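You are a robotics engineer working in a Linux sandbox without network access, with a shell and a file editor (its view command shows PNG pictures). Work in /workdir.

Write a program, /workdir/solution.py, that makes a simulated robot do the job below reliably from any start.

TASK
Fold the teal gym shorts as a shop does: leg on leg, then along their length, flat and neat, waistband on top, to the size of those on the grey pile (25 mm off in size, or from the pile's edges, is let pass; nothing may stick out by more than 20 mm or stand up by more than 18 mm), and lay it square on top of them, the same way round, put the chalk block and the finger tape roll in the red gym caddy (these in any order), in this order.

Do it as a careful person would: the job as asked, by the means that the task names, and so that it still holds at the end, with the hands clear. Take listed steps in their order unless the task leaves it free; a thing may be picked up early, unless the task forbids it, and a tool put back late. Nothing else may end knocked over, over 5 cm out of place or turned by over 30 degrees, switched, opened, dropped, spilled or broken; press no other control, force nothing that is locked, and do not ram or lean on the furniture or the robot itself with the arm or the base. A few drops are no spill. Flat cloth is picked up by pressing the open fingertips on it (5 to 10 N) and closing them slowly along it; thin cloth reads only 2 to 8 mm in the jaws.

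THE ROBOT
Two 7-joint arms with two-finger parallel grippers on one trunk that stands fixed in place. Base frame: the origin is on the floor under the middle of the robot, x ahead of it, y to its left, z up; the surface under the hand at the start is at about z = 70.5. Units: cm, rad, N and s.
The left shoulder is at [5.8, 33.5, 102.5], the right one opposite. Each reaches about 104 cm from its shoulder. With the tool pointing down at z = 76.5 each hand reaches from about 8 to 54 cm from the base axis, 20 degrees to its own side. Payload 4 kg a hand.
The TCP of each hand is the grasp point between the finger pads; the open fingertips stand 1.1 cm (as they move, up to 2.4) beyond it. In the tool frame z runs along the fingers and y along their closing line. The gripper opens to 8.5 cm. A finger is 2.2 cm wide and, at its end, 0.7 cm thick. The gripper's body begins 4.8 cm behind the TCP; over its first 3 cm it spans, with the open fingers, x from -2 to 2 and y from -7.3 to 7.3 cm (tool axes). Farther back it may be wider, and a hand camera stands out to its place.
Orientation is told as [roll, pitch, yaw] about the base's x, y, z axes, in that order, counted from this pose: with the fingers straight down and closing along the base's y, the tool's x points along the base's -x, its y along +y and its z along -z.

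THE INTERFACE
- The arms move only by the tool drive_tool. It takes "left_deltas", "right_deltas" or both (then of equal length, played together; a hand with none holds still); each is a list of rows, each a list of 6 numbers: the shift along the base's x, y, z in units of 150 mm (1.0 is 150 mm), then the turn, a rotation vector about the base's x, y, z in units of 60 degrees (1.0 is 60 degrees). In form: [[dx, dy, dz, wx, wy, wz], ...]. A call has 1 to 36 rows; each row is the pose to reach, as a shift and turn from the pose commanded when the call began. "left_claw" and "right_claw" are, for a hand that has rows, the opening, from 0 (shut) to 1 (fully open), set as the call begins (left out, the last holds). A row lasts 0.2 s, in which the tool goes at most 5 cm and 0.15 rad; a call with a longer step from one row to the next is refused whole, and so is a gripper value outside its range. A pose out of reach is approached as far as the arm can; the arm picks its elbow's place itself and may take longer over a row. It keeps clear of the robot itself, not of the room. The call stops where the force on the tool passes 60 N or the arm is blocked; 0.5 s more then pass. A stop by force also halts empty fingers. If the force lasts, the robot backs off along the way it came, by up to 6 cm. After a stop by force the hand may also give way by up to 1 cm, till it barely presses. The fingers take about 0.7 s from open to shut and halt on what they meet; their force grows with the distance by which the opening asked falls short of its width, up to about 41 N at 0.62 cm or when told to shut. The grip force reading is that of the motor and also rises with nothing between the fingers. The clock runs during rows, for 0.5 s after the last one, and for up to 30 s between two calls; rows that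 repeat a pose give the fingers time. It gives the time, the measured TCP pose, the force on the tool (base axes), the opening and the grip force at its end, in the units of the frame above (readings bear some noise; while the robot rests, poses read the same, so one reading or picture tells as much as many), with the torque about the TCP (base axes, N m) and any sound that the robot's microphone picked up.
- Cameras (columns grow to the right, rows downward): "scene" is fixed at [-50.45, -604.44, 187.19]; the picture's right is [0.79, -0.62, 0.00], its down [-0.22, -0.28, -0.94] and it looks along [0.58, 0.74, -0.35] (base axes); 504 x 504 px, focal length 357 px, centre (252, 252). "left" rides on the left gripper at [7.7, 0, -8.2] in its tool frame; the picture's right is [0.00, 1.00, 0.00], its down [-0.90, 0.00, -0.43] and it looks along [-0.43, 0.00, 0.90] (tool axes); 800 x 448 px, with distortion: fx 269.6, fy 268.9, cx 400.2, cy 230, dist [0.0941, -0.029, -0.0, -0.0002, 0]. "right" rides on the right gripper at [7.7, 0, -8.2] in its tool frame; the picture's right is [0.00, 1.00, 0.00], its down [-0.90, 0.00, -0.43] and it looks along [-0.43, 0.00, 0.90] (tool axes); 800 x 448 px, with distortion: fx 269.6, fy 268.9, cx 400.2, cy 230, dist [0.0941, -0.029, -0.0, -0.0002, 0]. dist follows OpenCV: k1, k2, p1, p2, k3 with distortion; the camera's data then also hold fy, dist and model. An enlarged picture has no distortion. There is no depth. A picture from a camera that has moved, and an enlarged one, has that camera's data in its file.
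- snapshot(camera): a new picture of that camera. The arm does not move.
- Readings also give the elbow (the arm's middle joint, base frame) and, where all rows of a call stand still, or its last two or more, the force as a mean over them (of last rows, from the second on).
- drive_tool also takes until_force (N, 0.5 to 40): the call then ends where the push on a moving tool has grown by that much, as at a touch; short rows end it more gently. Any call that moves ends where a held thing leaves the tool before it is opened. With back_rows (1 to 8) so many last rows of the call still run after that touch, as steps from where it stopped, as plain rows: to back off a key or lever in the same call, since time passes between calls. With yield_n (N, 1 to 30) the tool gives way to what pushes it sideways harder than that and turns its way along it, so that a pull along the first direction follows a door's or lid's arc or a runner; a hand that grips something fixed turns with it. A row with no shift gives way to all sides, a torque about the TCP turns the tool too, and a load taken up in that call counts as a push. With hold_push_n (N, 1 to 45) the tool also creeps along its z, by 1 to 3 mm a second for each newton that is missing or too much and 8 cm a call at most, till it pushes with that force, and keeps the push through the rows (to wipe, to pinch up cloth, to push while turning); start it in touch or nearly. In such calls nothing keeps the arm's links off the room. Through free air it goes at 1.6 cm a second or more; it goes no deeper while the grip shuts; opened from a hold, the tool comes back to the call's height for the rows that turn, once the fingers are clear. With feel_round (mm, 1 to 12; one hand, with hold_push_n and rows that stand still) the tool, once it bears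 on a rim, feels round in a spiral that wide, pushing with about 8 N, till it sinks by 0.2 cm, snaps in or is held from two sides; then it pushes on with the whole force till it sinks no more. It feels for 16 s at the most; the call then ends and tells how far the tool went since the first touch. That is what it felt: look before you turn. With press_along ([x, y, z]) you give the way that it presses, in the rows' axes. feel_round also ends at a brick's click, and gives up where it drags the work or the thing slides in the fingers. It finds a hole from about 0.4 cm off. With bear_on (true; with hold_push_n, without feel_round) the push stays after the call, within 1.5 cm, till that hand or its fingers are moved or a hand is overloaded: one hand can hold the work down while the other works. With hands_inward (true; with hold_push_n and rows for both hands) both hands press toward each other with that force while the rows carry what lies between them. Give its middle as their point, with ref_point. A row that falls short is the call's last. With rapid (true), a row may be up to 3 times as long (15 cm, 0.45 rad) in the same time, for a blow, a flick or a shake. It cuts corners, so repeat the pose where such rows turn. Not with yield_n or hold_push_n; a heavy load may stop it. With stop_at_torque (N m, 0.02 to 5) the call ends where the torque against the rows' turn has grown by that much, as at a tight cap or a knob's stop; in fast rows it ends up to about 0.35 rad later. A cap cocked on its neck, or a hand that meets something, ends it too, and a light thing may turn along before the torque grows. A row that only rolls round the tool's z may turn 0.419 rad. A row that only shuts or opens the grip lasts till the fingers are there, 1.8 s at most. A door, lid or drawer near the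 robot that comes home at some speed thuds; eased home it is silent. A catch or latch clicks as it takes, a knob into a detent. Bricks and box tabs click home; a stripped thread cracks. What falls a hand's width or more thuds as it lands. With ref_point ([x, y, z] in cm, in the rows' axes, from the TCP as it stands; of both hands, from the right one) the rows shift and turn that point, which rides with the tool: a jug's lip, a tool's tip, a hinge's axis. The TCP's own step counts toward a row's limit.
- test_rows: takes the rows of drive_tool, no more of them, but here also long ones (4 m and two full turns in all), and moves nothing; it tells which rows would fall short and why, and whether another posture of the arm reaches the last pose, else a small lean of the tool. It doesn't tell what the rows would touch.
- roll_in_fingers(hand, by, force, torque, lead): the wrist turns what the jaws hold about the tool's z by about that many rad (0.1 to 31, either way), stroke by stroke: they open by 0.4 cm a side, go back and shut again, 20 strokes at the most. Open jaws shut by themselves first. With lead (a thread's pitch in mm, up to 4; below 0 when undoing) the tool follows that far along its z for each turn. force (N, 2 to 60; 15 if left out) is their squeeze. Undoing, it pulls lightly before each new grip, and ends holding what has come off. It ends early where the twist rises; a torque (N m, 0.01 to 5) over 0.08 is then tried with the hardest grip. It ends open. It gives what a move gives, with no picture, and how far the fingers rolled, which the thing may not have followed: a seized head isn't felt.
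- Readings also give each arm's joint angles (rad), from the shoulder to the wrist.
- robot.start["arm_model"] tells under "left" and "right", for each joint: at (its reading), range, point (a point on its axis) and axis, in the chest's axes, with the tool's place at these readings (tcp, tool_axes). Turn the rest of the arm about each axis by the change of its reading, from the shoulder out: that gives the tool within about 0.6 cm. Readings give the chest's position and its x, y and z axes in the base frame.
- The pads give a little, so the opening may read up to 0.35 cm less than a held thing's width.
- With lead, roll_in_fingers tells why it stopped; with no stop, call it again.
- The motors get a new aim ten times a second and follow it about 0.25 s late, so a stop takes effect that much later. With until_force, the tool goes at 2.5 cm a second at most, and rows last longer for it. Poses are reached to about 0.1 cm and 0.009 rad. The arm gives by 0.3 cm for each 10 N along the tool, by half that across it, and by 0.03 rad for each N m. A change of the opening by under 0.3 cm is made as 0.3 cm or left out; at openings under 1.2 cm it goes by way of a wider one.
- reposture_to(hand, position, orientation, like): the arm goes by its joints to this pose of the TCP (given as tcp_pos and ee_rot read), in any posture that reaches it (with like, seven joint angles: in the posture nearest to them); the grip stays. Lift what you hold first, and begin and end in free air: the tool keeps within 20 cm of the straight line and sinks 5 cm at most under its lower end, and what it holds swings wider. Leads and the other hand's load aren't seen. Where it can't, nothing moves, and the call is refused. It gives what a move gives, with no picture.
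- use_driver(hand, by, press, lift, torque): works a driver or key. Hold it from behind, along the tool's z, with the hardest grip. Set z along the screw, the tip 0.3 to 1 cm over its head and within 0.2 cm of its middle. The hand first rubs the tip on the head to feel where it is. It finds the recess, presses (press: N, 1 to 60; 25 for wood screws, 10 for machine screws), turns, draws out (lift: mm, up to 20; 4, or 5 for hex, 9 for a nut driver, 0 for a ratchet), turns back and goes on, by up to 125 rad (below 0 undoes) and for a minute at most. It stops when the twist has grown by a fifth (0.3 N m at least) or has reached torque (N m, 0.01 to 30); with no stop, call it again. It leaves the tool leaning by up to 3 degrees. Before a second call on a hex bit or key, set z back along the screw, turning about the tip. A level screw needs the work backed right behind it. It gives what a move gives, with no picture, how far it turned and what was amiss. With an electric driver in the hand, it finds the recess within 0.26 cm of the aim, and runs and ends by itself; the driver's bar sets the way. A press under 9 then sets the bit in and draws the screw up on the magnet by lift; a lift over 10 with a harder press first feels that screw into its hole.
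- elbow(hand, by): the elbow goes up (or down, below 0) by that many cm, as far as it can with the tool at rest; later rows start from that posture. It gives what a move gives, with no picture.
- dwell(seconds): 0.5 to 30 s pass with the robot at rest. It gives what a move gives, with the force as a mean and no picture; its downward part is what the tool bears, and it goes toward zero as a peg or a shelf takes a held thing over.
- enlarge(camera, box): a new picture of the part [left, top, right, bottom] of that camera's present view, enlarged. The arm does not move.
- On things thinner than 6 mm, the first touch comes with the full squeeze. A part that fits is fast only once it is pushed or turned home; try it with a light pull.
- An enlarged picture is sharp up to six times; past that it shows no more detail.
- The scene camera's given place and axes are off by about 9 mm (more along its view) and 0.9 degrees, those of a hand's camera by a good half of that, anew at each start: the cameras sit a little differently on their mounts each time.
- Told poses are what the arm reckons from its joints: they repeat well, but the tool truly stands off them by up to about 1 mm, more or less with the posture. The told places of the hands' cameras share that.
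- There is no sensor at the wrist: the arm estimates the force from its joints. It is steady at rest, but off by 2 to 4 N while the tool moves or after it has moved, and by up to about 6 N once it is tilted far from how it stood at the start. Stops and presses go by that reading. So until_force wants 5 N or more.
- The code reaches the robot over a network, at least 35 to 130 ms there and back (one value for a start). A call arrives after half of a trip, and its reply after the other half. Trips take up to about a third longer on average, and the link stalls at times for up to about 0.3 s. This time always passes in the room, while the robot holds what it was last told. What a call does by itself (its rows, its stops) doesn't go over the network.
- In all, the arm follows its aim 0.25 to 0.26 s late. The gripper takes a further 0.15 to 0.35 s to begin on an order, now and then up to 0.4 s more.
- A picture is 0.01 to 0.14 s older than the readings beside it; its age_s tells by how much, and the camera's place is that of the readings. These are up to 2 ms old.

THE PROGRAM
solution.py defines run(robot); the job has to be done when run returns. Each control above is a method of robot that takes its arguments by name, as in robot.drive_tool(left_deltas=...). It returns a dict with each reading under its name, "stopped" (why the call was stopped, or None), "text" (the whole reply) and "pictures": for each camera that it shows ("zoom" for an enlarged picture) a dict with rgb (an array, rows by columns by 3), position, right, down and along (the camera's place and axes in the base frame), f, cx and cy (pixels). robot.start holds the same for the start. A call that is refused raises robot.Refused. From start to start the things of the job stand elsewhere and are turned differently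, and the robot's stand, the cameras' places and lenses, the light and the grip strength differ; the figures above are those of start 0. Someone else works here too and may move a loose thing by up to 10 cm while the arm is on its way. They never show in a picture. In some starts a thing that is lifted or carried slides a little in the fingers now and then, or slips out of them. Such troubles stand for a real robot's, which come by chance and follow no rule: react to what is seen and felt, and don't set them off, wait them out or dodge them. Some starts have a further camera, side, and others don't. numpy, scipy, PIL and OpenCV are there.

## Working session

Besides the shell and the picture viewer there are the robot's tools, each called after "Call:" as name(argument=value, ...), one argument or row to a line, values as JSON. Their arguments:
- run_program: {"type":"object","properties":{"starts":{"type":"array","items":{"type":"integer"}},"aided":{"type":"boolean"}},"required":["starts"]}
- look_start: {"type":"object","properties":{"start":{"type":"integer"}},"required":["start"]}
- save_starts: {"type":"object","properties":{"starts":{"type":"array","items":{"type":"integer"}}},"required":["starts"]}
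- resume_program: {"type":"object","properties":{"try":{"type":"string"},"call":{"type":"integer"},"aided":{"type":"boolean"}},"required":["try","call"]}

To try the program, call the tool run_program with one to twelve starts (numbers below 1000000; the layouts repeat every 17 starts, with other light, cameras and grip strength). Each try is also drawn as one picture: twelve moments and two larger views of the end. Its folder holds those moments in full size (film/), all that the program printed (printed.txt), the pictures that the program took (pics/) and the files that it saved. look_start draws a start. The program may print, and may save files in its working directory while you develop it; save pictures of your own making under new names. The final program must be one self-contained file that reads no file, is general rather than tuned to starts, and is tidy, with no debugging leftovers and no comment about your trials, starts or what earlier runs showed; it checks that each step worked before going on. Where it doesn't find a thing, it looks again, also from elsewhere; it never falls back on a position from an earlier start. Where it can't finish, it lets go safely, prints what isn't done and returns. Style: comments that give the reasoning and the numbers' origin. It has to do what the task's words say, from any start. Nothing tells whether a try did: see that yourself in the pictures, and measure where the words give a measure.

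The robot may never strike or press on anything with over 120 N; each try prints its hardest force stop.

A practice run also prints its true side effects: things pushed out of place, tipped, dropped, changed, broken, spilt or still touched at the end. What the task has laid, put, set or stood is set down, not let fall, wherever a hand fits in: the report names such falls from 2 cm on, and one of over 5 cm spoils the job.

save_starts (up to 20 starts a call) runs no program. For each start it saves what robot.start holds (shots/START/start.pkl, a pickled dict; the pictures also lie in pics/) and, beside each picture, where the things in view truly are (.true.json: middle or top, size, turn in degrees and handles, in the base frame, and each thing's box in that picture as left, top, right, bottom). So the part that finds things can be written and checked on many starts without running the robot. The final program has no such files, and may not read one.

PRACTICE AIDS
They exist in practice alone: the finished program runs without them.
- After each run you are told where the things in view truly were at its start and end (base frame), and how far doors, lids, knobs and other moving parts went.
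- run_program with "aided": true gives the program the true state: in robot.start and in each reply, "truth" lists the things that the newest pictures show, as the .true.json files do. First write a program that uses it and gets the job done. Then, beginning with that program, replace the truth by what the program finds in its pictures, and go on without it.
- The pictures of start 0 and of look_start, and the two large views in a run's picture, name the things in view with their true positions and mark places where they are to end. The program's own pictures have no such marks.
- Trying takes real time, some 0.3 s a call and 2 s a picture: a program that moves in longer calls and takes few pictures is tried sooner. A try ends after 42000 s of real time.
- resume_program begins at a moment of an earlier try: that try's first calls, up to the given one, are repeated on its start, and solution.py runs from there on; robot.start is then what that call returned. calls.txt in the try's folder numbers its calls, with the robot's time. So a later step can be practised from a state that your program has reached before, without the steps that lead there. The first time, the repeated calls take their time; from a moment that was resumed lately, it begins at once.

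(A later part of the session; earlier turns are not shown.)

View /workdir/tmp/a.png

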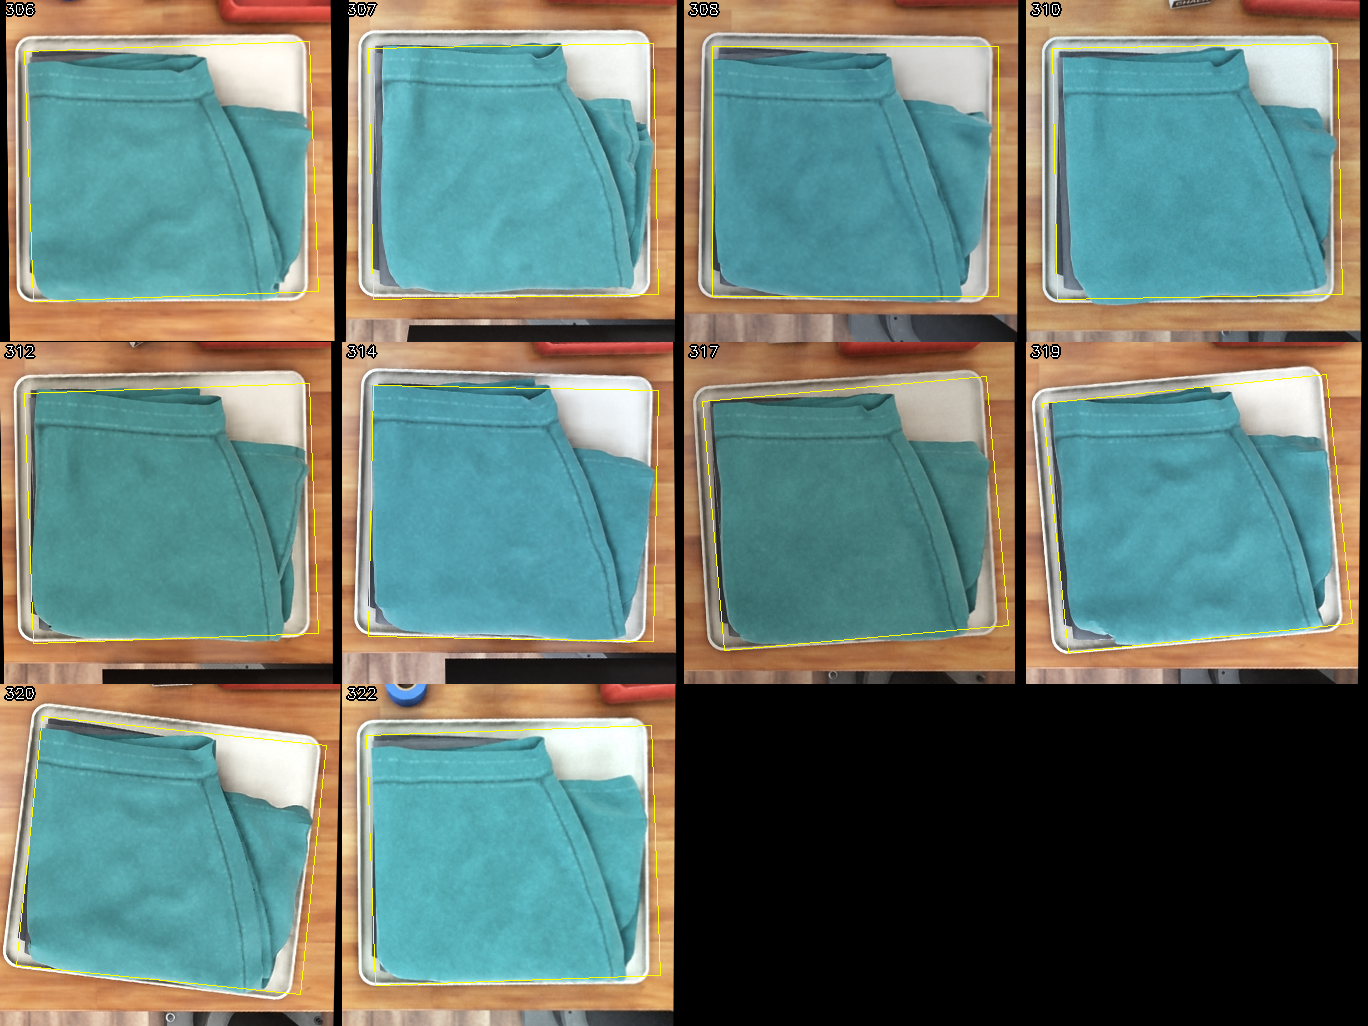

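View /workdir/tmp/m.png

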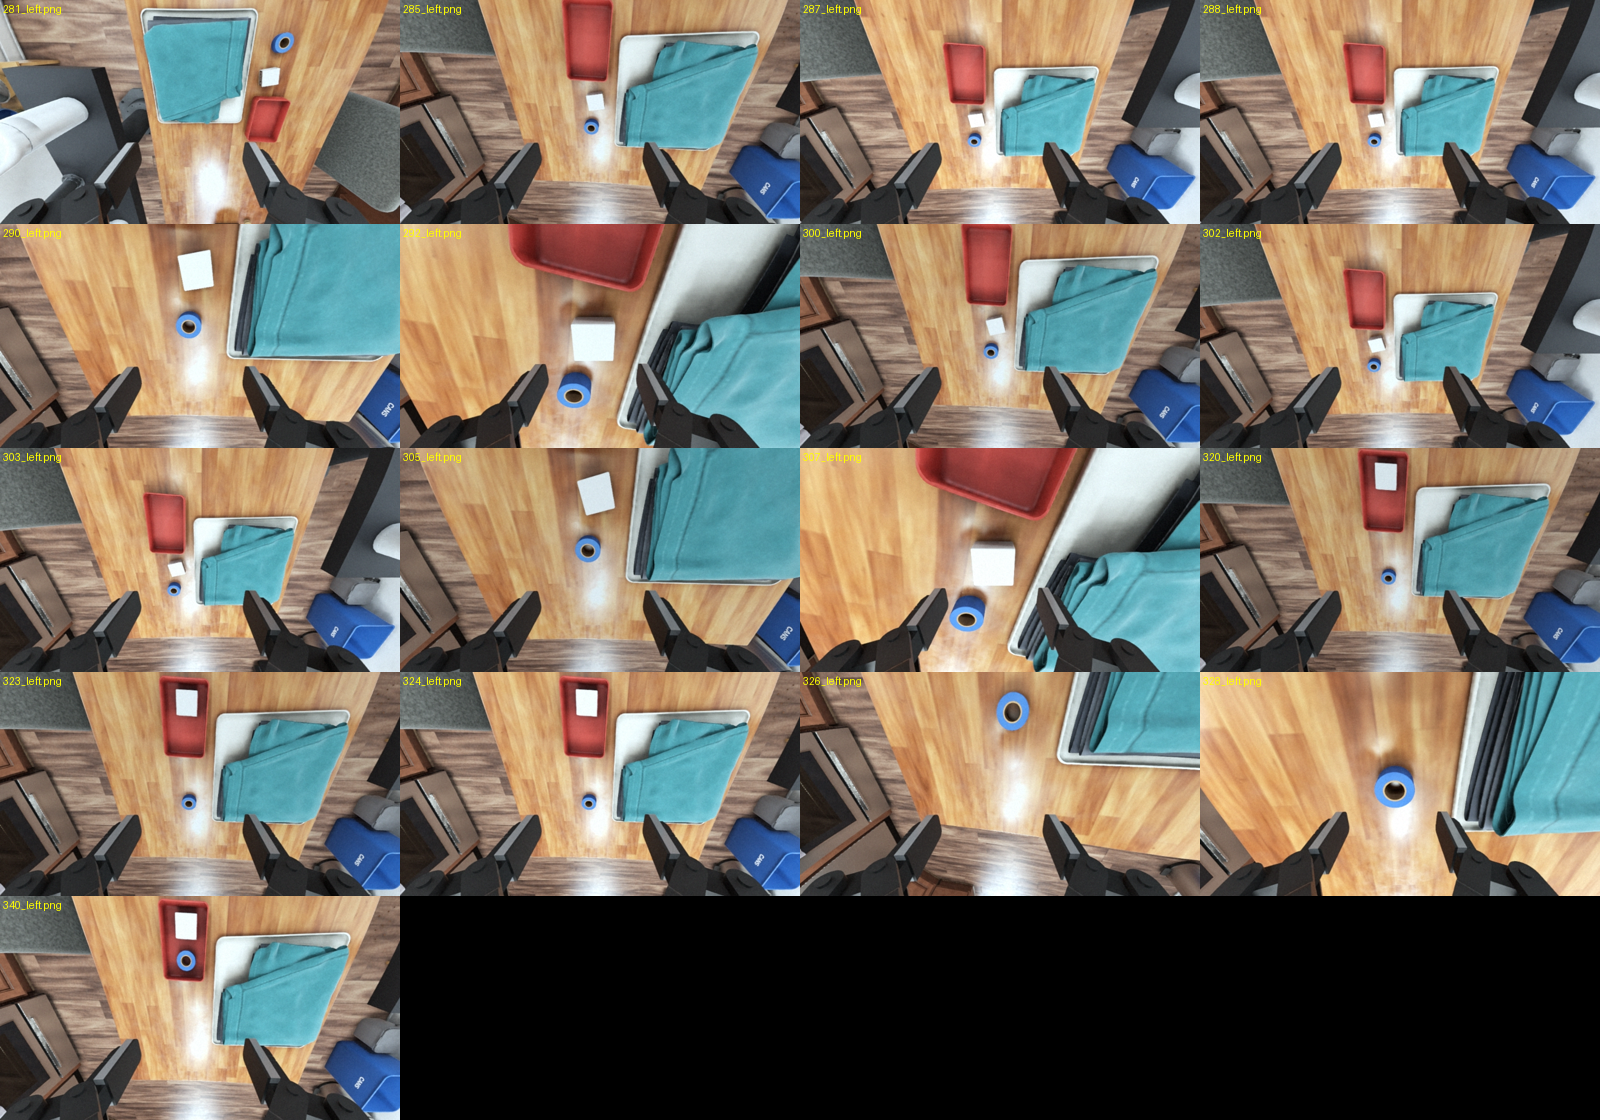

